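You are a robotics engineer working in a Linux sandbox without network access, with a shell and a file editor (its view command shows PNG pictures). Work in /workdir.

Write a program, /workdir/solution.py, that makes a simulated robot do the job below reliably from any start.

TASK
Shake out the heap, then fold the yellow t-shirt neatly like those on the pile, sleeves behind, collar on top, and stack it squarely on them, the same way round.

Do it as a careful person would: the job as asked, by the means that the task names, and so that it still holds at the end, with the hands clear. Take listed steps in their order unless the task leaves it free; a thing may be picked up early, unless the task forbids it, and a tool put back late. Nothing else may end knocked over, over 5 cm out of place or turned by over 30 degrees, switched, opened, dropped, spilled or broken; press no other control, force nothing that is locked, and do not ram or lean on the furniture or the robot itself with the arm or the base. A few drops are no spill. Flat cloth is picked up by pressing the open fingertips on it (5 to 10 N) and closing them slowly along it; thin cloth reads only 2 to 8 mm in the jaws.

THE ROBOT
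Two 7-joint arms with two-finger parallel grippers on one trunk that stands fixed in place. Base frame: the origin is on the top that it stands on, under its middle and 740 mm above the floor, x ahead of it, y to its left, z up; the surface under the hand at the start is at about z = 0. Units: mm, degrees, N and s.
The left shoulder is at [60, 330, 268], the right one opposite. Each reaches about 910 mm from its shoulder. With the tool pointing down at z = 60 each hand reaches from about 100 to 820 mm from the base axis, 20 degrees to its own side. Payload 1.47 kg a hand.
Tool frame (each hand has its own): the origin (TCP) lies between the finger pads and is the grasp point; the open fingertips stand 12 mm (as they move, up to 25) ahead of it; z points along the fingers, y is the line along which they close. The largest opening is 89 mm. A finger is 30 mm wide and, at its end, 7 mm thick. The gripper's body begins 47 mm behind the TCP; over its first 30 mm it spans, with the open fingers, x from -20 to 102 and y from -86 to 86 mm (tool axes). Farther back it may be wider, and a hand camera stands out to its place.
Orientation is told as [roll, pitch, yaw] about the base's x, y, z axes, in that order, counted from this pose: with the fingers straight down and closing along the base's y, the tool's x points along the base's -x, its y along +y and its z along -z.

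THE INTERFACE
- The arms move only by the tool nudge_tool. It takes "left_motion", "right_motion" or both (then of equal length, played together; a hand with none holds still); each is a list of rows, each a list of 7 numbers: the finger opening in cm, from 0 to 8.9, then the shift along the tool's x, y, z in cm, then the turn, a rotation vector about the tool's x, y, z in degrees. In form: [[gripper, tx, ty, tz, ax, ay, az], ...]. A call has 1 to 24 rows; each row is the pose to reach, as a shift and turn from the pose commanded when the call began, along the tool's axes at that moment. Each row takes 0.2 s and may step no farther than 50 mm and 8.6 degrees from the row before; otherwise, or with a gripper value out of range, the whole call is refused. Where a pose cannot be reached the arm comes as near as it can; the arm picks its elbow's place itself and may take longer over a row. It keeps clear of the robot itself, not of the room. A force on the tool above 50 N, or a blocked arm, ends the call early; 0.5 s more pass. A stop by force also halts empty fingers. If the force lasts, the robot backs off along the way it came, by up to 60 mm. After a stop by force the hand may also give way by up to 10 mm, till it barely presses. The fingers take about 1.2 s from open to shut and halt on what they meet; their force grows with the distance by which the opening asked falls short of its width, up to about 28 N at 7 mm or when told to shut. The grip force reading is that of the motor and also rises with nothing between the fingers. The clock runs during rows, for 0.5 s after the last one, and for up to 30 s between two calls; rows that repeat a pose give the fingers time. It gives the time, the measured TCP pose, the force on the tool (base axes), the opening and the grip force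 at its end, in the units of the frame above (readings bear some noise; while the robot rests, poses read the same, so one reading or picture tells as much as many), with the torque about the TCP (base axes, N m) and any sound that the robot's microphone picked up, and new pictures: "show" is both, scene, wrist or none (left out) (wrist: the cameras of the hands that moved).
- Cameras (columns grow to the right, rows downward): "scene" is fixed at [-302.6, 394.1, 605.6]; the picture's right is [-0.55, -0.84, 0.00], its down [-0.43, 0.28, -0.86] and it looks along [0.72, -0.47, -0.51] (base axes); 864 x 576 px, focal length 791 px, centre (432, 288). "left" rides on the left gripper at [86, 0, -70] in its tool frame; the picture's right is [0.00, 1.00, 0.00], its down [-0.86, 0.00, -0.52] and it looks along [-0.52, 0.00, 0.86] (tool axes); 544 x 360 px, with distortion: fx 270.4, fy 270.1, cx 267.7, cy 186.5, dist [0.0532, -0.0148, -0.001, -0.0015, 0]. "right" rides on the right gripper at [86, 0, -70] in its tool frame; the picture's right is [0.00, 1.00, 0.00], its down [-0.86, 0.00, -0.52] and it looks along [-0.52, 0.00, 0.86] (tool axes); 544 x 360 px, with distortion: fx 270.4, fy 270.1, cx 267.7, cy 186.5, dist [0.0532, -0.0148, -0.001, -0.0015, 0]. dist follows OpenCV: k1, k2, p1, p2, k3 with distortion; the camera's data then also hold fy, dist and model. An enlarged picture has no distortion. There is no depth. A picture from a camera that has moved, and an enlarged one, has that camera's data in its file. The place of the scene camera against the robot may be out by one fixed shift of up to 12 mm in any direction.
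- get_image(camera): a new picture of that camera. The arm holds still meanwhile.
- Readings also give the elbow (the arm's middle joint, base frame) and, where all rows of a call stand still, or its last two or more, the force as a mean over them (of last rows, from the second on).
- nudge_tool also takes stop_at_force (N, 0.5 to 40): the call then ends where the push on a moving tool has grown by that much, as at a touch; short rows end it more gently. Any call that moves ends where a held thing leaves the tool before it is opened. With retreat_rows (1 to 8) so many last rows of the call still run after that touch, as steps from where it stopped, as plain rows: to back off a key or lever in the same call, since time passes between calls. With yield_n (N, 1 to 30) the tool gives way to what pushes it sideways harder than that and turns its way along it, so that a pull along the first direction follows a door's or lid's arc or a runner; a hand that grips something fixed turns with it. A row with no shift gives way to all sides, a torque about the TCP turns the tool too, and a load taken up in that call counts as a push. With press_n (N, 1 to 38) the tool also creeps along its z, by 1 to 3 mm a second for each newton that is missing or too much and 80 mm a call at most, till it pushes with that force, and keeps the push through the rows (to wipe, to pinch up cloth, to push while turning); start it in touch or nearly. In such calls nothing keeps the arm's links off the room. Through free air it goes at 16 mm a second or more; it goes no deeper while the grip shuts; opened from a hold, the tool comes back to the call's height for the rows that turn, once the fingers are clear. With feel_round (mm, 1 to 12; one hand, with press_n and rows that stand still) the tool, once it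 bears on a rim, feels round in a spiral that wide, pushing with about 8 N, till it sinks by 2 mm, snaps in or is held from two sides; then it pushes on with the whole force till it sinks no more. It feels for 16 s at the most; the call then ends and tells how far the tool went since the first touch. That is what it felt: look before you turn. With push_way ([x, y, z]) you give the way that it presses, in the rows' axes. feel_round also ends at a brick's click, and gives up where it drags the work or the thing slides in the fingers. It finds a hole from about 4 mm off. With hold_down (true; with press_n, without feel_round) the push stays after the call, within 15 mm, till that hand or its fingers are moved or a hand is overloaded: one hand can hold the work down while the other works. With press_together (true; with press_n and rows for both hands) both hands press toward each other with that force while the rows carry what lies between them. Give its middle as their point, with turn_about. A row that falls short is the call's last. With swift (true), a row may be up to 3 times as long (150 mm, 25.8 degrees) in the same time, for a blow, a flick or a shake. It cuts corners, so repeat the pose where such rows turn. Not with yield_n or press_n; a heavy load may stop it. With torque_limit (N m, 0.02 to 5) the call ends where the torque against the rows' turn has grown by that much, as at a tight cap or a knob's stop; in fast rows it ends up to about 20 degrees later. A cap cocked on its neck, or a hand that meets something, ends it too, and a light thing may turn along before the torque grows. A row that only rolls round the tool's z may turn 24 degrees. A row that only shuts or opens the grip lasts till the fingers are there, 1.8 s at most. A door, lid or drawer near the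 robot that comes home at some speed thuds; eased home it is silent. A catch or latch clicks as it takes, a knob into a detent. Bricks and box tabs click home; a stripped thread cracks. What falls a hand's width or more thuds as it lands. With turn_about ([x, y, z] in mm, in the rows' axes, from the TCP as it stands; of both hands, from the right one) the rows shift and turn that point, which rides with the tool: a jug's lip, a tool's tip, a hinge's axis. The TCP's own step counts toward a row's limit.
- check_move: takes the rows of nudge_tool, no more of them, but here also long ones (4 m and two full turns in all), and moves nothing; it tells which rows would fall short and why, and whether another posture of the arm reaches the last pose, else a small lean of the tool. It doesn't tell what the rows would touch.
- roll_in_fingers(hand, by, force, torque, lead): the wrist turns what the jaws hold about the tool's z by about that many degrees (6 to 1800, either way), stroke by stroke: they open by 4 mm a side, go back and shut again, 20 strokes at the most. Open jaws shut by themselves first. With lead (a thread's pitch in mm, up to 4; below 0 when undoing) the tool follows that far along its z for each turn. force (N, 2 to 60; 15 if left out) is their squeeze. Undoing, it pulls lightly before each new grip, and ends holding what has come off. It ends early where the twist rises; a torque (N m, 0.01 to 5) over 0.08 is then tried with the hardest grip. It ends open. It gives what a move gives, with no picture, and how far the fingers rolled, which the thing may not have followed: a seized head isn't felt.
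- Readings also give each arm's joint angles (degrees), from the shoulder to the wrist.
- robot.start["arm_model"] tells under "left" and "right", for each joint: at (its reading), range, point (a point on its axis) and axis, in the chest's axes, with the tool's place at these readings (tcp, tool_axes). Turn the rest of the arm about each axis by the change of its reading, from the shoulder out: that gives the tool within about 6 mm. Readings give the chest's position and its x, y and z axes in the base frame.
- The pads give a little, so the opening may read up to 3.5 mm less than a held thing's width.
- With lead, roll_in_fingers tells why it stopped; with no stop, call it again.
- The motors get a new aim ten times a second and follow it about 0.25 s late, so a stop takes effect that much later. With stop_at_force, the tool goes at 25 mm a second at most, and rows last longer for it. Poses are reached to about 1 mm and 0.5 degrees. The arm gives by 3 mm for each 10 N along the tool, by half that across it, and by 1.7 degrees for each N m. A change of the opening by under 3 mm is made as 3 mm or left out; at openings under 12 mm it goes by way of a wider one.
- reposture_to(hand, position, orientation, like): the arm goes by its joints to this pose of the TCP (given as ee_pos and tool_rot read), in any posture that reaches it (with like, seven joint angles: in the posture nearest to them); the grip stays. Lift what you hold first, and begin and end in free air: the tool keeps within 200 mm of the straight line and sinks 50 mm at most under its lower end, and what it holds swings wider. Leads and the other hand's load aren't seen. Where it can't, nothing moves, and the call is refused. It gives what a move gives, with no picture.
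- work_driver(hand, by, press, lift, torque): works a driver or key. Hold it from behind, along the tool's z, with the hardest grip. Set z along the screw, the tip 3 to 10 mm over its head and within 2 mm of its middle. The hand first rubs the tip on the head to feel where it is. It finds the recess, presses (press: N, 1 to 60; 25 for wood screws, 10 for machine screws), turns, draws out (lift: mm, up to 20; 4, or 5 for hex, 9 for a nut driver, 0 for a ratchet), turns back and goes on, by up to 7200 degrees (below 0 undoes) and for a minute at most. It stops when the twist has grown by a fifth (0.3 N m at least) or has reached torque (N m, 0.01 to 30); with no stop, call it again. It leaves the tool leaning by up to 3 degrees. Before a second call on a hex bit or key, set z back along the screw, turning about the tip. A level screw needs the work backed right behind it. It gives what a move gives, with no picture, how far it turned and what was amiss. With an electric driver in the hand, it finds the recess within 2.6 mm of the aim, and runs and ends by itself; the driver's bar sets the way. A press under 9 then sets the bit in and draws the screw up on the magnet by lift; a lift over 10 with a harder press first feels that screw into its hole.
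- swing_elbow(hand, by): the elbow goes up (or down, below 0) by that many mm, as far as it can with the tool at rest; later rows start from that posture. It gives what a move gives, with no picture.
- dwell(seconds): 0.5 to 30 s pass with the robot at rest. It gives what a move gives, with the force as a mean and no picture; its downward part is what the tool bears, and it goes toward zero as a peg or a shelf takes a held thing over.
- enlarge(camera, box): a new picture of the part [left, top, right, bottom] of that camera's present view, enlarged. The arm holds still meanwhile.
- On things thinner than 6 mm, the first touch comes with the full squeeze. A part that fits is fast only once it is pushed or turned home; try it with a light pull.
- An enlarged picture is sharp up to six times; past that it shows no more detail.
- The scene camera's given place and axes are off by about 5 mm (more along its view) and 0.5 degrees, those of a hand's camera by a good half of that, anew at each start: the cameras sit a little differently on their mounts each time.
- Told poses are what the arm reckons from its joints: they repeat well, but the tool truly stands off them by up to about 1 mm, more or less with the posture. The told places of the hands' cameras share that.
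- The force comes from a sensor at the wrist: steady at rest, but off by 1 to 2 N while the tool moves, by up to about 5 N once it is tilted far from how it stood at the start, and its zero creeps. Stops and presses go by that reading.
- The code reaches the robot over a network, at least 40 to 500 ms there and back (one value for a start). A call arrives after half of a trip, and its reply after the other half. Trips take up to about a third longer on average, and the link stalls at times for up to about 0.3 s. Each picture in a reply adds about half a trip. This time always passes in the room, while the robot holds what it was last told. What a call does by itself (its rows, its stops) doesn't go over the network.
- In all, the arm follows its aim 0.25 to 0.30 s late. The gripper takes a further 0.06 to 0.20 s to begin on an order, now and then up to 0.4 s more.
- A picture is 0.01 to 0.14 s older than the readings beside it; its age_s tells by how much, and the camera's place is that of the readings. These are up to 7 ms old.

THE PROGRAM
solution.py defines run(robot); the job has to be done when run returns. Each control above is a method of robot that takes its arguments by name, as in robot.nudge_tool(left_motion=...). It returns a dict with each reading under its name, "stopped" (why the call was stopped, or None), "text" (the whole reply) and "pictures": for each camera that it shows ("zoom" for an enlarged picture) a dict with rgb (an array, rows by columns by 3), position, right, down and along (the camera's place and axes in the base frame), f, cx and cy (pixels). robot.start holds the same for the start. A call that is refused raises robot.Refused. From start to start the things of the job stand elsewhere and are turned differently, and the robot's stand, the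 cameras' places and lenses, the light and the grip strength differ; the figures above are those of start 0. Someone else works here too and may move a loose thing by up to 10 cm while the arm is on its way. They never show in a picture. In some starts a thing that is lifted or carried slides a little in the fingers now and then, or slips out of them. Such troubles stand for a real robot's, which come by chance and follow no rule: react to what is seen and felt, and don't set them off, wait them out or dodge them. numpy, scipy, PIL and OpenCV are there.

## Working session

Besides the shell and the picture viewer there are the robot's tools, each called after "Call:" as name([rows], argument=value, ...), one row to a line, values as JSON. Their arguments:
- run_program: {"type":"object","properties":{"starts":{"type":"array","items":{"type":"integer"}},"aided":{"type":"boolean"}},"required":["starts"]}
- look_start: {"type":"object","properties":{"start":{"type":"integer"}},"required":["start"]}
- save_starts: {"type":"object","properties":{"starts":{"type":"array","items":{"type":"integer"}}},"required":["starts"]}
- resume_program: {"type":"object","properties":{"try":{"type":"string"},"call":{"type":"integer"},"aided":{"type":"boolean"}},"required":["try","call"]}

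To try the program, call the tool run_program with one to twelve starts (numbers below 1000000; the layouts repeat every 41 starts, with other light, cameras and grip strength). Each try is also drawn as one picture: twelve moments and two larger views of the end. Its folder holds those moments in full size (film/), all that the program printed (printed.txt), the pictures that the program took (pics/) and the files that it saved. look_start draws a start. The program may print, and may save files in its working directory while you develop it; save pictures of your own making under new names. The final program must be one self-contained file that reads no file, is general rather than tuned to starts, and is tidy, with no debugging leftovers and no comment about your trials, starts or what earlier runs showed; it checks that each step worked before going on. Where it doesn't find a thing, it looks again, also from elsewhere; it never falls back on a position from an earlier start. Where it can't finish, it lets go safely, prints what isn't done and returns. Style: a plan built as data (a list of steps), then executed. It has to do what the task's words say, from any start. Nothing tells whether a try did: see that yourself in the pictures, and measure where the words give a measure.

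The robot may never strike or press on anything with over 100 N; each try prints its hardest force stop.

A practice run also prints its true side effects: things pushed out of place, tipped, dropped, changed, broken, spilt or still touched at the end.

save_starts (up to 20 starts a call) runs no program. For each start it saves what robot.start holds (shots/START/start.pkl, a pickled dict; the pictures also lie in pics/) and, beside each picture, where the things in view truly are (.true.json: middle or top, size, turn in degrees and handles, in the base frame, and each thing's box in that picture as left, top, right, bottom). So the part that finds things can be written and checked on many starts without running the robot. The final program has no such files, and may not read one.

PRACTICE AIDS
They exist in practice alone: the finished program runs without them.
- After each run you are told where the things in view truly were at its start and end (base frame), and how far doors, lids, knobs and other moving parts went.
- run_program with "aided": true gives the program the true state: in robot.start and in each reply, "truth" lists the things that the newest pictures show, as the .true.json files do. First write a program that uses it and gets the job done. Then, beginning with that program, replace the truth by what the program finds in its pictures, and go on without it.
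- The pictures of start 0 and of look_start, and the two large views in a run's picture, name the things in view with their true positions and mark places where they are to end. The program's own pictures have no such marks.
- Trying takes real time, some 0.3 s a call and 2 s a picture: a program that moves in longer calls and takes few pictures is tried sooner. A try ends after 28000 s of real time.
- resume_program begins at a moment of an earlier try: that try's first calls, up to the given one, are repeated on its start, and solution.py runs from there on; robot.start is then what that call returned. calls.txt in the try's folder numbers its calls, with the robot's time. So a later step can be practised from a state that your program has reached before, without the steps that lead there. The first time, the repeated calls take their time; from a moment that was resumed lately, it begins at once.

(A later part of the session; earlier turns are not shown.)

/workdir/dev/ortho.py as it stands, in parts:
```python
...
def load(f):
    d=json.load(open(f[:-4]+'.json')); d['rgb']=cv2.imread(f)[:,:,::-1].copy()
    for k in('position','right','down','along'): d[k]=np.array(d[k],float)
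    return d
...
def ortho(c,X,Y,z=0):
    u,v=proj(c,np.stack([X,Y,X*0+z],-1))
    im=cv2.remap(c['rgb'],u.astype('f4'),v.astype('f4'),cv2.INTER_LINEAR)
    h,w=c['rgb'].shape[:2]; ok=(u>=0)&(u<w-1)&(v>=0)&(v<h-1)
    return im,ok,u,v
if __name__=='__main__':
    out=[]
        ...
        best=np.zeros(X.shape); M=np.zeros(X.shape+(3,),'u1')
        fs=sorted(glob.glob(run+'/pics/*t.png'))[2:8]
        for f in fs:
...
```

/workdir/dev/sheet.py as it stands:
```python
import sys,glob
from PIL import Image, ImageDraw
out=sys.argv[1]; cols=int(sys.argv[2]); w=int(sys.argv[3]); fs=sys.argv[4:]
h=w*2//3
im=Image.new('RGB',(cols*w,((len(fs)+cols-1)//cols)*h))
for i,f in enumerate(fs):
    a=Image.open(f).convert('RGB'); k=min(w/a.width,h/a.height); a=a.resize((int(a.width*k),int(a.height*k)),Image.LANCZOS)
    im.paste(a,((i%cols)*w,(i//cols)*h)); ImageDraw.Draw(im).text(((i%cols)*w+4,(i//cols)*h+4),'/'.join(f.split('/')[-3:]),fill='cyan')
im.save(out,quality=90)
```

Call:
run_program(starts=[0,1,2,3,5,6,4,8], aided=true)

```text
start 0: the program ran to its end; ended at 64 s after 28 calls; force stops 0; side effects: none; picture: runs/008_start0/film.png
truly, at the start (base frame, mm): yellow t-shirt middle [227.0, 42.0, 32.0], its own corners (two of the hem, then the upper outer ends) [[223.0, 121.0, 1.0], [232.0, 49.0, 1.0], [129.0, -7.0, 1.0], [304.0, 97.0, 1.0]], the middle of its top edge [205.0, -42.0, 5.0], 20% lying open; folded yellow t-shirt middle [305.0, 506.0, 31.0], turned -88.0 degrees; folded yellow t-shirt middle [315.0, 511.0, 10.0], turned -91.0 degrees
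truly, at the end (base frame, mm): yellow t-shirt middle [361.0, -22.0, 6.0], its own corners (two of the hem, then the upper outer ends) [[479.0, 155.0, 3.0], [402.0, -142.0, 10.0], [292.0, -173.0, 3.0], [249.0, 181.0, 9.0]], the middle of its top edge [180.0, -51.0, 4.0], 73% lying open

start 1: the program ran to its end; ended at 68 s after 25 calls; force stops 0; side effects: none; picture: runs/008_start1/film.png
truly, at the start (base frame, mm): yellow t-shirt middle [209.0, 48.0, 32.0], its own corners (two of the hem, then the upper outer ends) [[213.0, -31.0, 1.0], [204.0, 41.0, 1.0], [307.0, 97.0, 1.0], [132.0, -7.0, 1.0]], the middle of its top edge [231.0, 132.0, 5.0], 21% lying open; folded yellow t-shirt middle [318.0, 484.0, 31.0], turned -64.0 degrees; folded yellow t-shirt middle [325.0, 489.0, 10.0], turned -66.0 degrees
truly, at the end (base frame, mm): yellow t-shirt middle [340.0, -2.0, 7.0], its own corners (two of the hem, then the upper outer ends) [[465.0, -152.0, 11.0], [464.0, 134.0, 7.0], [295.0, 149.0, 1.0], [287.0, -169.0, 5.0]], the middle of its top edge [144.0, -3.0, 2.0], 72% lying open

start 2: the program ran to its end; ended at 56 s after 28 calls; force stops 0; side effects: none; picture: runs/008_start2/film.png
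truly, at the start (base frame, mm): yellow t-shirt middle [209.0, 48.0, 32.0], its own corners (two of the hem, then the upper outer ends) [[213.0, -31.0, 1.0], [204.0, 41.0, 1.0], [307.0, 98.0, 1.0], [132.0, -7.0, 1.0]], the middle of its top edge [231.0, 132.0, 5.0], 21% lying open; folded yellow t-shirt middle [351.0, 521.0, 31.0], turned -123.0 degrees; folded yellow t-shirt middle [359.0, 523.0, 10.0], turned -126.0 degrees
truly, at the end (base frame, mm): yellow t-shirt middle [328.0, 5.0, 5.0], its own corners (two of the hem, then the upper outer ends) [[114.0, -143.0, 2.0], [117.0, 156.0, 2.0], [406.0, 174.0, 9.0], [420.0, -165.0, 3.0]], the middle of its top edge [524.0, 10.0, 2.0], 91% lying open

start 3: the program ran to its end; ended at 64 s after 25 calls; force stops 0; side effects: none; picture: runs/008_start3/film.png
truly, at the start (base frame, mm): yellow t-shirt middle [227.0, 42.0, 32.0], its own corners (two of the hem, then the upper outer ends) [[223.0, 121.0, 1.0], [232.0, 49.0, 1.0], [129.0, -7.0, 1.0], [304.0, 97.0, 1.0]], the middle of its top edge [205.0, -42.0, 5.0], 20% lying open; folded yellow t-shirt middle [350.0, 562.0, 31.0], turned -105.0 degrees; folded yellow t-shirt middle [359.0, 562.0, 10.0], turned -107.0 degrees
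truly, at the end (base frame, mm): yellow t-shirt middle [295.0, -26.0, 6.0], its own corners (two of the hem, then the upper outer ends) [[120.0, 152.0, 2.0], [169.0, -133.0, 2.0], [337.0, -157.0, 5.0], [400.0, 157.0, 9.0]], the middle of its top edge [488.0, -59.0, 2.0], 83% lying open

start 5: the program ran to its end; ended at 53 s after 28 calls; force stops 0; side effects: none; picture: runs/008_start5/film.png
truly, at the start (base frame, mm): yellow t-shirt middle [209.0, 48.0, 32.0], its own corners (two of the hem, then the upper outer ends) [[213.0, -31.0, 1.0], [204.0, 41.0, 1.0], [307.0, 97.0, 1.0], [132.0, -7.0, 1.0]], the middle of its top edge [231.0, 132.0, 5.0], 21% lying open
truly, at the end (base frame, mm): yellow t-shirt middle [334.0, 0.0, 7.0], its own corners (two of the hem, then the upper outer ends) [[461.0, -146.0, 10.0], [460.0, 138.0, 7.0], [252.0, 190.0, 8.0], [262.0, -175.0, 10.0]], the middle of its top edge [140.0, 3.0, 2.0], 76% lying open

start 6: the program ran to its end; ended at 65 s after 25 calls; force stops 0; side effects: none; picture: runs/008_start6/film.png
truly, at the start (base frame, mm): yellow t-shirt middle [227.0, 42.0, 32.0], its own corners (two of the hem, then the upper outer ends) [[223.0, 121.0, 1.0], [232.0, 49.0, 1.0], [129.0, -7.0, 1.0], [304.0, 97.0, 1.0]], the middle of its top edge [205.0, -42.0, 5.0], 20% lying open; folded yellow t-shirt middle [288.0, 511.0, 31.0], turned -63.0 degrees; folded yellow t-shirt middle [295.0, 516.0, 10.0], turned -66.0 degrees
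truly, at the end (base frame, mm): yellow t-shirt middle [343.0, -37.0, 7.0], its own corners (two of the hem, then the upper outer ends) [[461.0, 154.0, 5.0], [416.0, -134.0, 6.0], [297.0, -168.0, 8.0], [192.0, 147.0, 2.0]], the middle of its top edge [166.0, -96.0, 4.0], 74% lying open

start 4: the program ran to its end; ended at 64 s after 28 calls; force stops 0; side effects: none; picture: runs/008_start4/film.png
truly, at the start (base frame, mm): yellow t-shirt middle [223.0, 8.0, 32.0], its own corners (two of the hem, then the upper outer ends) [[227.0, -71.0, 1.0], [218.0, 1.0, 1.0], [321.0, 57.0, 1.0], [146.0, -47.0, 1.0]], the middle of its top edge [245.0, 92.0, 5.0], 20% lying open
truly, at the end (base frame, mm): yellow t-shirt middle [215.0, 93.0, 15.0], its own corners (two of the hem, then the upper outer ends) [[163.0, -137.0, 2.0], [259.0, 144.0, 19.0], [266.0, 193.0, 6.0], [376.0, 62.0, 1.0]], the middle of its top edge [148.0, 114.0, 22.0], 39% lying open

start 8: the program ran to its end; ended at 49 s after 25 calls; force stops 0; side effects: none; picture: runs/008_start8/film.png
truly, at the start (base frame, mm): yellow t-shirt middle [241.0, 2.0, 32.0], its own corners (two of the hem, then the upper outer ends) [[237.0, 81.0, 1.0], [246.0, 9.0, 1.0], [143.0, -47.0, 1.0], [318.0, 57.0, 1.0]], the middle of its top edge [219.0, -82.0, 5.0], 21% lying open
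truly, at the end (base frame, mm): yellow t-shirt middle [195.0, -60.0, 14.0], its own corners (two of the hem, then the upper outer ends) [[322.0, 25.0, 1.0], [291.0, -106.0, 2.0], [299.0, -158.0, 17.0], [112.0, 119.0, 15.0]], the middle of its top edge [182.0, -76.0, 12.0], 39% lying open
```

```bash
cd /workdir; grep -v '^       \[' runs/008_start2/log.txt | grep -v allow | cut -c1-190; grep -h -B3 MISS runs/008_start*/log.txt | grep -E 'MISS|stop=' | cut -c1-130; fs=""; for s in 0 1 2 3 5 6 4 8; do fs="$fs $(ls runs/008_start$s/pics/*_left.png | tail -2) $(ls runs/008_start$s/pics/*_scene.png | tail -2 | head -1)"; done; python3 dev/sheet.py pics/b.jpg 6 330 $fs
```

```text
    truth [[213.0, -31.0, 1.0], [204.0, 41.0, 1.0], [307.0, 98.0, 1.0], [132.0, -7.0, 1.0]] neck [231.0, 132.0, 5.0] open 0.21 top 111.0
[3s t=1.7] look stop=None | l [330.7, 109.2, 440.4] [0.0, 25.6, 0.0] F[-0.3, 0.1, -0.4] w88.9 | r [330.0, -109.6, 440.0] [0.0, 25.4, -0.2] F[-0.2, -0.2, 0.4] w88.9
    truth [[213.0, -31.0, 1.0], [204.0, 41.0, 1.0], [307.0, 98.0, 1.0], [132.0, -7.0, 1.0]] neck [231.0, 132.0, 5.0] open 0.21 top 111.0
[4s t=3.7]  stop=None | l [298.3, 250.7, 300.3] [0.1, 0.5, 30.1] F[0.0, 0.2, -0.4] w88.9 | r [298.8, -250.4, 299.8] [-0.3, 0.8, -29.7] F[0.1, 0.4, 0.4] w88.9
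[9s t=6.2] over stop=None | l [307.2, 98.3, 28.0] [0.0, 0.0, 59.8] F[-0.2, 0.7, 1.5] w44.9 | r [298.9, -250.3, 300.0] [-0.3, 0.7, -29.6] F[0.2, 0.4, 0.4] w88.9
[15s t=7.1] press stop=None | l [307.5, 98.3, 26.6] [0.1, 0.2, 59.8] F[-0.7, 1.6, 7.6] w45.5 | r [298.9, -250.2, 300.0] [-0.3, 0.7, -29.6] F[0.2, 0.3, 0.5] w88.9
[25s t=8.7] shut stop=None | l [307.2, 96.0, 27.9] [0.0, 0.3, 59.6] F[-2.8, 0.8, 15.0] w4.0 | r [298.8, -250.2, 300.0] [-0.3, 0.7, -29.6] F[0.1, 0.4, 0.4] w88.9
    truth [[213.0, -31.0, 2.0], [209.0, 43.0, 1.0], [306.0, 93.0, 7.0], [132.0, -7.0, 1.0]] neck [232.0, 133.0, 5.0] open 0.2 top 109.0
[35s t=10.0] aside stop=None | l [304.9, 169.7, 64.0] [0.1, 0.0, 59.8] F[0.3, 0.1, -0.5] w3.5 | r [298.9, -250.2, 300.0] [-0.3, 0.7, -29.6] F[0.2, 0.3, 0.5] w88.9
    truth [[214.0, -31.0, 2.0], [216.0, 47.0, 1.0], [304.0, 167.0, 43.0], [132.0, -7.0, 1.0]] neck [227.0, 147.0, 5.0] open 0.23 top 102.0
[57s t=13.4] over stop=None | l [305.7, 170.1, 64.0] [0.1, 0.0, 59.7] F[0.1, 0.2, -0.4] w3.5 | r [133.7, -5.9, 28.1] [0.0, -0.1, -60.5] F[-0.1, -0.7, 3.0] w45.5
[68s t=14.5] press stop=None | l [305.6, 170.1, 64.0] [0.1, 0.0, 59.7] F[0.1, 0.1, -0.3] w3.5 | r [134.4, -4.9, 25.9] [0.7, 0.1, -60.5] F[2.8, -0.1, 10.6] w47.3
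[88s t=16.5] shut stop=None | l [305.6, 170.1, 64.0] [0.1, 0.0, 59.7] F[-0.1, 0.0, -0.2] w3.5 | r [133.0, -1.4, 27.9] [0.8, 0.3, -60.7] F[0.2, -7.9, 40.1] w6.8
    truth [[212.0, -30.0, 1.0], [217.0, 48.0, 1.0], [304.0, 167.0, 43.0], [129.0, 5.0, 3.0]] neck [226.0, 149.0, 5.0] open 0.23 top 99.0
[129s t=19.7] lift stop=None | l [258.7, 189.1, 399.8] [-0.2, -0.3, 90.3] F[0.2, -1.0, -0.4] w3.5 | r [260.8, -193.2, 395.4] [-0.3, -0.5, -89.3] F[0.1, 1.6, 0.0] w6.8
    truth [[282.0, -188.0, 117.0], [276.0, 108.0, 111.0], [259.0, 185.0, 379.0], [260.0, -186.0, 370.0]] neck [263.0, -21.0, 254.0] open 0.16 top 393.0
[155s t=21.2] stretch stop=stopped in row 2 (right hand): the force on the tool changed by as much as was asked; the commanded pose now lies on the row's line, as far along as the tool got |
     ["stopped in row 2 (right hand): the force on the tool changed by as much as was asked; the commanded pose now lies on the row's line, as far along as the tool got"]
    truth [[268.0, -186.0, 121.0], [277.0, 107.0, 117.0], [260.0, 195.0, 379.0], [259.0, -194.0, 371.0]] neck [261.0, -21.0, 262.0] open 0.14 top 392.0
[186s t=22.9] shake stop=None | l [259.2, 194.7, 401.5] [-0.3, -0.1, 90.3] F[0.6, -1.2, -0.7] w3.5 | r [260.6, -196.8, 399.8] [-0.3, -0.7, -89.3] F[-0.1, 1.7, -0.9] w6.8
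    truth [[267.0, -189.0, 117.0], [264.0, 105.0, 113.0], [259.0, 191.0, 381.0], [260.0, -189.0, 375.0]] neck [251.0, -23.0, 258.0] open 0.15 top 394.0
[242s t=26.3] lay stop=None | l [459.2, 193.3, 33.8] [-0.1, -0.2, 90.3] F[0.0, -0.9, 0.3] w3.5 | r [459.4, -197.8, 35.4] [-0.4, -0.6, -89.3] F[-0.9, 1.3, 1.9] w6.8
    truth [[216.0, -208.0, 2.0], [210.0, 107.0, 3.0], [460.0, 189.0, 13.0], [458.0, -190.0, 11.0]] neck [347.0, -24.0, 6.0] open 0.61 top 41.0
[264s t=28.0] open stop=None | l [459.0, 193.4, 32.8] [-0.2, -0.1, 90.3] F[0.0, 0.3, -0.2] w45.5 | r [459.6, -199.3, 35.0] [-0.3, -0.6, -89.3] F[-0.1, 0.7, 0.2] w44.9
[273s t=29.3] up stop=None | l [439.6, 194.9, 151.1] [-0.3, -0.1, 90.3] F[0.1, -0.1, -0.2] w45.5 | r [439.7, -196.8, 150.0] [-0.2, -0.6, -89.3] F[0.1, 0.8, 0.3] w44.9
[280s t=32.4] look stop=None | l [331.2, 110.4, 439.5] [-0.1, 26.1, 0.0] F[0.3, 0.2, -0.5] w88.9 | r [331.6, -109.2, 438.8] [0.0, 26.3, 0.0] F[0.3, 0.3, -0.5] w88.9
    truth [[216.0, -208.0, 2.0], [213.0, 106.0, 2.0], [468.0, 180.0, 7.0], [449.0, -195.0, 17.0]] neck [348.0, -26.0, 6.0] open 0.62 top 43.0
[286s t=35.6] over stop=None | l [231.9, 86.9, 28.8] [0.4, -0.3, 44.7] F[0.1, 0.1, 0.0] w39.6 | r [236.3, -187.9, 30.6] [-0.1, -0.1, -45.2] F[0.0, 0.2, -0.1] w40.0
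[294s t=36.5] press stop=None | l [233.8, 85.9, 26.3] [0.1, -0.2, 44.8] F[-0.6, 0.2, 2.0] w40.0 | r [236.7, -187.3, 26.3] [0.1, -0.1, -45.1] F[-0.6, -0.6, 5.5] w40.0
[308s t=38.1] shut stop=None | l [233.8, 84.0, 26.7] [-0.2, 0.1, 45.0] F[0.9, -0.9, 5.5] w5.3 | r [237.9, -186.3, 27.1] [0.5, -0.1, -45.2] F[1.5, 1.7, 9.2] w5.5
    truth [[229.0, -195.0, 1.0], [230.0, 92.0, 1.0], [467.0, 178.0, 7.0], [440.0, -192.0, 16.0]] neck [336.0, -26.0, 6.0] open 0.59 top 43.0
[354s t=41.2] lift stop=None | l [300.2, 134.6, 497.2] [0.4, 0.1, 45.0] F[0.3, -0.9, -0.7] w4.0 | r [300.0, -134.6, 495.3] [0.1, -0.1, -45.4] F[0.4, 1.3, -0.3] w3.3
    truth [[295.0, -139.0, 468.0], [296.0, 144.0, 464.0], [292.0, 196.0, 174.0], [318.0, -179.0, 167.0]] neck [307.0, 22.0, 96.0] open 0.17 top 489.0
[372s t=42.9] stretch stop=stopped in row 2 (right hand): the force on the tool changed by as much as was asked; the commanded pose now lies on the row's line, as far along as the tool got |
     ["stopped in row 2 (right hand): the force on the tool changed by as much as was asked; the commanded pose now lies on the row's line, as far along as the tool got"]
    truth [[296.0, -143.0, 468.0], [296.0, 148.0, 465.0], [301.0, 186.0, 172.0], [311.0, -176.0, 167.0]] neck [319.0, 22.0, 97.0] open 0.17 top 489.0
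[393s t=44.7] shake stop=None | l [299.8, 136.1, 499.4] [0.1, 0.1, 45.0] F[-0.1, -1.0, -0.5] w4.0 | r [299.5, -136.0, 499.4] [0.0, 0.0, -45.3] F[0.2, 1.6, -0.3] w3.3
    truth [[295.0, -140.0, 472.0], [296.0, 145.0, 467.0], [301.0, 207.0, 174.0], [295.0, -172.0, 167.0]] neck [301.0, 19.0, 95.0] open 0.15 top 491.0
[450s t=50.1] lay stop=None | l [136.3, 136.9, 32.2] [0.0, 0.1, 45.0] F[0.1, -1.0, 0.0] w4.0 | r [136.3, -137.1, 32.5] [0.1, -0.2, -45.4] F[0.4, 1.4, 1.1] w3.3
    truth [[132.0, -141.0, 6.0], [132.0, 146.0, 2.0], [406.0, 174.0, 9.0], [420.0, -165.0, 3.0]] neck [524.0, 10.0, 2.0] open 0.91 top 33.0
[465s t=51.8] open stop=None | l [135.5, 136.6, 31.9] [0.1, 0.1, 45.0] F[0.1, 0.6, -0.2] w44.9 | r [136.2, -137.5, 32.3] [0.0, -0.1, -45.4] F[0.2, 0.4, -0.1] w44.4
[471s t=53.2] up stop=None | l [199.5, 137.1, 149.9] [0.1, 0.1, 44.8] F[-0.1, -0.2, -0.4] w44.9 | r [200.4, -135.4, 149.6] [0.1, 0.1, -45.4] F[0.0, 0.8, 0.2] w44.4
[476s t=55.5] look stop=None | l [330.0, 108.8, 440.6] [-0.1, 25.7, 0.0] F[0.0, 0.1, -0.4] w88.9 | r [328.6, -107.4, 440.2] [-0.4, 25.5, 0.1] F[-0.1, 0.2, 0.4] w88.4
    truth [[114.0, -143.0, 2.0], [117.0, 156.0, 2.0], [406.0, 174.0, 9.0], [420.0, -165.0, 3.0]] neck [524.0, 10.0, 2.0] open 0.91 top 32.0
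[42s t=11.1] shut stop=None | l [307.1, 94.2, 29.7] [0.0, 0.4, 60.1] F[-0.5, 0.4, 20.5] w7.2 | r [299.4, -250.4, 300.4] [-0.1, 0.3
    MISS 7 time: 11.1;left_ee_pos: [307.1, 94.2, 29.7];left_tool_rot: [0.0, 0.4, 60.1];left_force: [-0.5, 0.4, 20.5];left_wrist_to
[56s t=12.7] aside stop=None | l [300.6, 170.2, 62.2] [0.2, 0.4, 59.9] F[0.0, -0.3, -0.1] w6.4 | r [299.4, -250.2, 300.4] [-0.1, 0
    MISS 9 time: 12.7;left_ee_pos: [300.6, 170.2, 62.2];left_tool_rot: [0.2, 0.4, 59.9];left_force: [0.0, -0.3, -0.1];left_wrist_t
[158s t=21.6] lift stop=None | l [259.8, 189.3, 400.1] [-0.2, -0.2, 89.8] F[0.2, -0.6, -0.1] w6.4 | r [261.3, -193.7, 394.5] [-1.0
    MISS 7 time: 21.6;left_ee_pos: [259.8, 189.3, 400.1];left_tool_rot: [-0.2, -0.2, 89.8];left_force: [0.2, -0.6, -0.1];left_wris
[399s t=46.4] lift stop=None | l [298.8, 135.6, 493.8] [0.3, 0.0, 90.0] F[-0.1, -0.3, -0.2] w4.0 | r [299.0, -138.3, 493.8] [-0.1,
    MISS 6 time: 46.4;left_ee_pos: [298.8, 135.6, 493.8];left_tool_rot: [0.3, 0.0, 90.0];left_force: [-0.1, -0.3, -0.2];left_wrist
[35s t=10.0] aside stop=None | l [304.9, 169.7, 64.0] [0.1, 0.0, 59.8] F[0.3, 0.1, -0.5] w3.5 | r [298.9, -250.2, 300.0] [-0.3, 0.
    MISS 7 time: 10.0;left_ee_pos: [304.9, 169.7, 64.0];left_tool_rot: [0.1, 0.0, 59.8];left_force: [0.3, 0.1, -0.5];left_wrist_to
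[88s t=16.5] shut stop=None | l [305.6, 170.1, 64.0] [0.1, 0.0, 59.7] F[-0.1, 0.0, -0.2] w3.5 | r [133.0, -1.4, 27.9] [0.8, 0.3, -
    MISS 7 time: 16.5;left_ee_pos: [305.6, 170.1, 64.0];left_tool_rot: [0.1, 0.0, 59.7];left_force: [-0.1, 0.0, -0.2];left_wrist_t
[38s t=11.0] aside stop=None | l [319.3, 129.2, 63.1] [-0.2, -0.1, 60.0] F[-0.2, -0.4, 0.0] w3.5 | r [298.6, -250.1, 300.3] [-0.3,
    MISS 7 time: 11.0;left_ee_pos: [319.3, 129.2, 63.1];left_tool_rot: [-0.2, -0.1, 60.0];left_force: [-0.2, -0.4, 0.0];left_wrist
[130s t=20.4] lift stop=None | l [260.7, 188.2, 400.0] [0.3, 0.0, 90.1] F[0.0, -1.6, -0.3] w3.5 | r [262.8, -187.2, 394.3] [-0.9, 
    MISS 7 time: 20.4;left_ee_pos: [260.7, 188.2, 400.0];left_tool_rot: [0.3, 0.0, 90.1];left_force: [0.0, -1.6, -0.3];left_wrist_
[364s t=42.2] shut stop=None | l [257.7, 230.9, 31.7] [-0.2, 0.3, 90.2] F[-5.9, 0.2, 38.8] w11.5 | r [287.3, 1.7, 27.8] [-0.2, 0.3
    MISS 9 time: 42.2;left_ee_pos: [257.7, 230.9, 31.7];left_tool_rot: [-0.2, 0.3, 90.2];left_force: [-5.9, 0.2, 38.8];left_wrist_
[423s t=45.5] lift stop=None | l [298.7, 116.0, 484.5] [0.3, 0.0, 90.2] F[-0.4, 0.1, -0.5] w7.0 | r [297.4, -116.4, 494.0] [-0.1, 
    MISS 16 time: 45.5;left_ee_pos: [298.7, 116.0, 484.5];left_tool_rot: [0.3, 0.0, 90.2];left_force: [-0.4, 0.1, -0.5];left_wrist
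[40s t=9.7] aside stop=None | l [304.5, 168.5, 62.7] [0.1, -0.3, 60.0] F[-0.1, -0.3, -0.2] w3.6 | r [299.7, -250.6, 300.9] [-0.4, 
    MISS 8 time: 9.7;left_ee_pos: [304.5, 168.5, 62.7];left_tool_rot: [0.1, -0.3, 60.0];left_force: [-0.1, -0.3, -0.2];left_wrist_
[85s t=15.3] shut stop=None | l [304.7, 168.1, 62.8] [0.1, -0.3, 60.0] F[-0.1, -0.4, -0.1] w3.6 | r [134.1, -2.5, 28.5] [1.0, 0.4,
    MISS 7 time: 15.3;left_ee_pos: [304.7, 168.1, 62.8];left_tool_rot: [0.1, -0.3, 60.0];left_force: [-0.1, -0.4, -0.1];left_wrist
[236s t=30.4] over stop=None | l [264.2, 109.7, 31.4] [-0.2, 0.3, 0.0] F[-0.9, -0.8, 6.7] w40.5 | r [254.3, -97.0, 35.9] [0.1, 0.1
    MISS 7 time: 30.4;left_ee_pos: [264.2, 109.7, 31.4];left_tool_rot: [-0.2, 0.3, 0.0];left_force: [-0.9, -0.8, 6.7];left_wrist_t
[503s t=46.8] up stop=None | l [199.6, 103.1, 149.9] [0.0, 0.1, 0.1] F[0.1, 0.0, -0.2] w45.2 | r [200.1, -106.6, 143.7] [0.0, 0.3,
    MISS 6 time: 46.8;left_ee_pos: [199.6, 103.1, 149.9];left_tool_rot: [0.0, 0.1, 0.1];left_force: [0.1, 0.0, -0.2];left_wrist_to
```

View /workdir/pics/b.jpg

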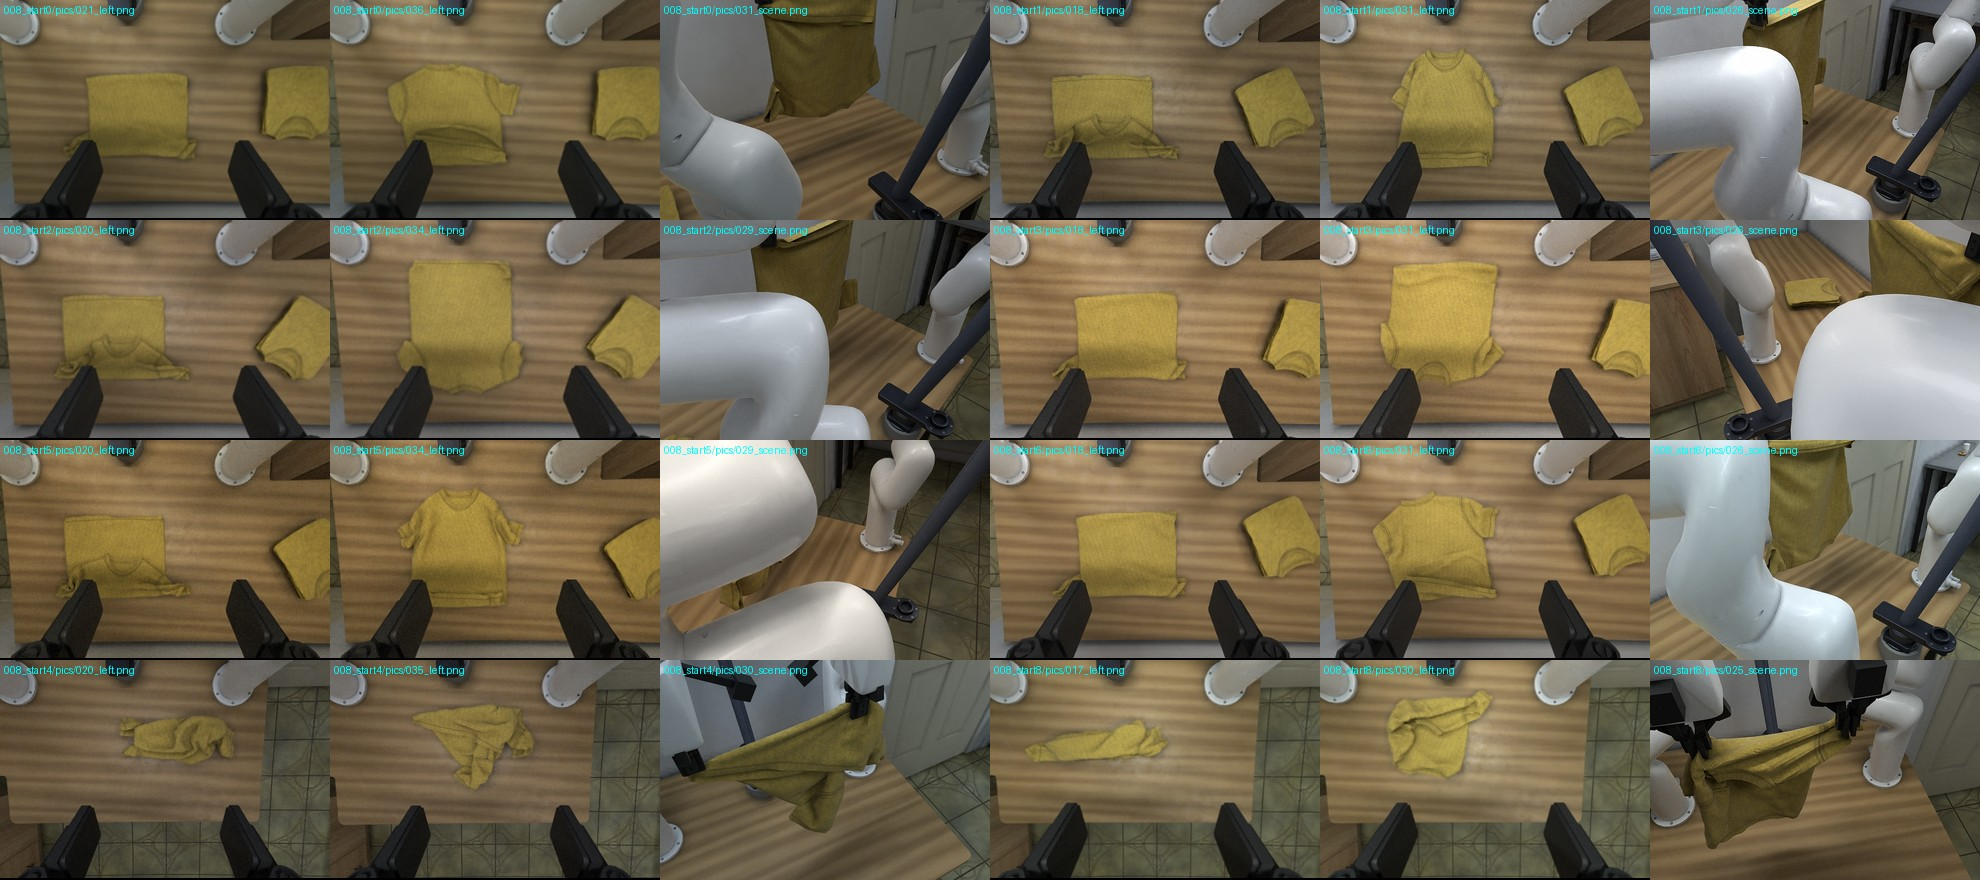

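```bash
cd /workdir; for s in 4 8; do grep -v '^       \[' runs/008_start$s/log.txt | grep -v -E 'allow|MISS|\["' | sed -n 9,26p | sed 's/stop=stopped[^|]*/STOP/' | cut -c1-180; done; cat > dev/top.py <<'EOF'
import sys,glob,re
sys.path.insert(0,'/workdir/dev')
from ortho import *
def top(fs,x0=40,x1=600,y0=-300,y1=300,res=1.0,z=3,grid=True):
    X,Y=np.meshgrid(np.arange(x1,x0,-res),np.arange(y1,y0,-res),indexing='ij')
    best=np.zeros(X.shape); M=np.zeros(X.shape+(3,),'u1')
    for f in fs:
        c=load(f); im,ok,u,v=ortho(c,X,Y,z)
        fing=(v>222)&(((u>20)&(u<180))|((u>365)&(u<530))) if 'dist' in c else np.zeros_like(ok)
        w=ok*np.where(fing,1e-3,1)/(1+np.hypot(u-272,v-180))
        M[w>best]=im[w>best]; best=np.maximum(w,best)
    if grid:
        for x in range(-200,900,100):
            r=int((x1-x)/res)
            if 0<=r<M.shape[0]: M[r,::6]=255; cv2.putText(M,str(x),(0,r),0,.35,(0,255,255))
        for y in range(-1100,1200,100):
            r=int((y1-y)/res)
            if 0<=r<M.shape[1]: M[::6,r]=255; cv2.putText(M,str(y),(r,10),0,.35,(0,255,255))
    cv2.putText(M,fs[0].split('/')[-3]+' '+fs[0].split('/')[-1][:3],(5,M.shape[0]-6),0,.45,(0,255,255))
    return M
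def tile(ims,cols,out):
    h=max(i.shape[0] for i in ims); w=max(i.shape[1] for i in ims)
    S=np.zeros((h*((len(ims)+cols-1)//cols),w*cols,3),'u1')
    for k,i in enumerate(ims): S[k//cols*h:k//cols*h+i.shape[0],k%cols*w:k%cols*w+i.shape[1]]=i
    cv2.imwrite(out,S[:,:,::-1],[1,90])
def pairs(run):
    fs=sorted(f for f in glob.glob(run+'/pics/*t.png') if '/000_' not in f); G={}
    for f in fs: G.setdefault(f.split('/')[-1][:3],[]).append(f)
    return list(G.values())
if __name__=='__main__':
    cols=int(sys.argv[1]); res=float(sys.argv[2]); sel=eval('slice(%s)'%sys.argv[3])
    tile([top(p,res=res) for r in sys.argv[4:] for p in pairs(r)[sel]],cols,'/workdir/pics/a.jpg')
EOF
python3 dev/top.py 3 1 -1,None runs/008_start{0,1,2,3,5,6}
```

```text
[38s t=11.0] aside stop=None | l [319.3, 129.2, 63.1] [-0.2, -0.1, 60.0] F[-0.2, -0.4, 0.0] w3.5 | r [298.6, -250.1, 300.3] [-0.3, 0.3, -30.0] F[-0.1, -0.2, 0.0] w89.0
    truth [[228.0, -71.0, 2.0], [234.0, 10.0, 1.0], [320.0, 130.0, 44.0], [146.0, -47.0, 1.0]] neck [240.0, 109.0, 5.0] open 0.23 top 102.0
[57s t=13.9] over stop=None | l [318.7, 129.3, 63.3] [-0.2, -0.2, 59.9] F[-0.5, -0.5, 0.0] w3.5 | r [146.0, -46.9, 28.2] [0.0, 0.0, -60.2] F[0.0, -0.7, 2.6] w45.1
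[73s t=15.6] press stop=None | l [318.7, 129.3, 63.3] [-0.2, -0.2, 59.9] F[-0.4, -0.3, -0.1] w3.5 | r [147.4, -45.4, 26.4] [0.3, -0.1, -59.9] F[1.3, -0.5, 6.0] w46.1
[88s t=17.3] shut stop=None | l [318.7, 129.3, 63.3] [-0.2, -0.2, 59.9] F[-0.4, -0.2, 0.2] w3.5 | r [146.7, -43.8, 28.8] [1.1, 0.5, -60.3] F[3.0, 1.3, 12.8] w9.9
    truth [[227.0, -71.0, 2.0], [235.0, 10.0, 1.0], [319.0, 130.0, 44.0], [145.0, -43.0, 2.0]] neck [238.0, 110.0, 5.0] open 0.24 top 100.0
[130s t=20.4] lift stop=None | l [260.7, 188.2, 400.0] [0.3, 0.0, 90.1] F[0.0, -1.6, -0.3] w3.5 | r [262.8, -187.2, 394.3] [-0.9, -0.7, -89.7] F[0.0, 0.8, -0.4] w6.1
    truth [[271.0, -188.0, 114.0], [271.0, 110.0, 107.0], [261.0, 189.0, 381.0], [262.0, -186.0, 367.0]] neck [267.0, -14.0, 251.0] open 0.14 top 394.0
[156s t=22.0] stretch STOP| l [260.2, 198.0, 399.8] [0.2, 0.1, 90.1] F[0.0, -2.4, -0.3] w3.5 | r [262.9, -196.7, 395.5] [-0.8, -0.7, -89.7] F[0.3, 1.8, -0.3] w6.1
    truth [[276.0, -183.0, 119.0], [279.0, 108.0, 116.0], [261.0, 199.0, 380.0], [262.0, -195.0, 369.0]] neck [259.0, -16.0, 261.0] open 0.14 top 393.0
[189s t=23.8] shake stop=None | l [260.9, 194.5, 402.1] [0.0, 0.2, 90.1] F[-0.2, -1.7, -0.5] w3.5 | r [259.8, -193.3, 400.3] [-0.8, -0.7, -89.7] F[0.3, 1.0, -0.4] w6.1
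    truth [[266.0, -192.0, 116.0], [278.0, 112.0, 114.0], [261.0, 195.0, 383.0], [259.0, -191.0, 374.0]] neck [254.0, -18.0, 259.0] open 0.15 top 396.0
[219s t=26.0] lay STOP| l [239.9, 193.9, 361.2] [0.7, -0.3, 90.1] F[-0.3, -1.4, -0.2] w3.5 | r [238.4, -192.3, 362.6] [-0.9, -0.9, -89.5] F[0.2, 1.0, -0.4] w6.4
     ['hardest press of base, trunk or arm so far: 31 N', 'stops so far: 1', 'stopped in row 3 (left hand): the arm was blocked (upper arm on something outside); the commanded pose
    truth [[241.0, -193.0, 79.0], [251.0, 110.0, 72.0], [240.0, 194.0, 342.0], [237.0, -190.0, 336.0]] neck [239.0, -19.0, 218.0] open 0.13 top 355.0
[253s t=28.0] open stop=None | l [239.9, 193.7, 360.8] [0.8, -0.3, 90.0] F[-0.4, -0.1, 0.1] w45.1 | r [238.4, -192.2, 362.6] [-0.9, -0.9, -89.6] F[0.4, -0.4, -0.1] w45.1
     ['hardest press of base, trunk or arm so far: 31 N', 'stops so far: 1']
[265s t=30.3] up stop=None | l [440.1, 194.9, 149.9] [1.0, -0.3, 90.1] F[-0.3, 0.0, -0.1] w45.1 | r [440.3, -193.5, 150.7] [-1.1, -1.0, -89.6] F[0.3, -0.3, -0.1] w45.1
    truth [[231.0, 95.0, 1.0], [252.0, 32.0, 2.0], [173.0, -57.0, 1.0], [314.0, 124.0, 48.0]] neck [274.0, -50.0, 5.0] open 0.2 top 110.0
[56s t=11.9] over stop=None | l [317.2, 128.6, 67.6] [0.0, -0.1, 59.7] F[-0.1, -0.7, 0.0] w6.1 | r [173.1, -56.4, 28.8] [-0.1, -0.1, -60.2] F[0.4, 0.2, 0.3] w45.2
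[74s t=13.9] pinch stop=None | l [317.2, 128.6, 67.6] [0.0, -0.1, 59.7] F[0.0, -0.6, 0.0] w6.1 | r [174.8, -54.1, 27.3] [0.4, 0.2, -60.0] F[1.6, 1.2, 6.3] w2.9
    truth [[231.0, 95.0, 1.0], [252.0, 32.0, 1.0], [178.0, -59.0, 10.0], [314.0, 124.0, 48.0]] neck [274.0, -50.0, 5.0] open 0.2 top 107.0
[106s t=16.5] lift stop=None | l [258.7, 189.0, 400.0] [-0.1, -0.1, 90.2] F[-0.3, -0.4, -0.4] w6.1 | r [259.1, -190.5, 396.6] [-0.1, -0.2, -89.7] F[0.3, 0.8, -0.1] w2.9
    truth [[238.0, 189.0, 101.0], [256.0, -108.0, 74.0], [259.0, -196.0, 379.0], [260.0, 184.0, 381.0]] neck [269.0, 14.0, 258.0] open 0.16 top 394.0
[124s t=18.1] stretch STOP| l [259.1, 204.0, 400.1] [0.0, -0.1, 90.2] F[0.1, -1.8, -0.8] w6.1 | r [259.2, -206.3, 397.9] [-0.2, -0.1, -90.2] F[0.3, 1.7, -0.1] w2.9
    truth [[254.0, 181.0, 105.0], [250.0, -112.0, 90.0], [259.0, -211.0, 380.0], [260.0, 199.0, 381.0]] neck [267.0, 14.0, 271.0] open 0.13 top 394.0
[154s t=19.8] shake stop=None | l [260.8, 199.7, 400.7] [-0.1, -0.1, 90.1] F[0.1, -1.0, -0.2] w6.1 | r [260.3, -202.0, 401.5] [-0.1, 0.0, -90.2] F[0.2, 1.0, -0.3] w2.9
    truth [[258.0, 185.0, 102.0], [250.0, -115.0, 88.0], [260.0, -207.0, 384.0], [261.0, 195.0, 381.0]] neck [276.0, 14.0, 266.0] open 0.13 top 394.0
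[169s t=20.9] lay STOP| l [242.2, 198.8, 367.9] [0.4, -0.3, 90.0] F[0.3, -1.4, -0.3] w6.1 | r [240.6, -202.9, 366.5] [-0.5, -0.4, -90.1] F[0.3, 1.4, -0.6] w2.9
     ['stops so far: 1', 'stopped in row 3 (left hand): the arm was blocked (upper arm on something outside); the commanded pose is now the measured one']
    truth [[233.0, 191.0, 72.0], [199.0, -108.0, 53.0], [241.0, -208.0, 349.0], [243.0, 194.0, 349.0]] neck [262.0, 13.0, 233.0] open 0.19 top 361.0
[199s t=22.4] open stop=None | l [242.2, 199.5, 367.6] [0.5, -0.3, 90.1] F[0.0, -0.3, 0.0] w45.2 | r [241.2, -201.8, 367.5] [-0.2, -0.3, -90.1] F[0.1, 0.1, -0.1] w45.2
     ['stops so far: 1']
[209s t=24.4] up stop=None | l [439.8, 200.4, 151.1] [0.6, -0.4, 90.1] F[0.0, 0.2, 0.0] w45.2 | r [440.8, -203.2, 150.1] [-0.6, -0.3, -89.9] F[0.1, 0.3, -0.1] w45.2
     ['stops so far: 1']
[216s t=27.6] look stop=None | l [329.0, 110.1, 440.1] [-0.4, 25.7, -0.2] F[0.2, -0.2, -0.9] w88.7 | r [327.5, -108.9, 439.3] [0.0, 25.6, -0.1] F[0.5, 0.6, -0.2] w88.7
```

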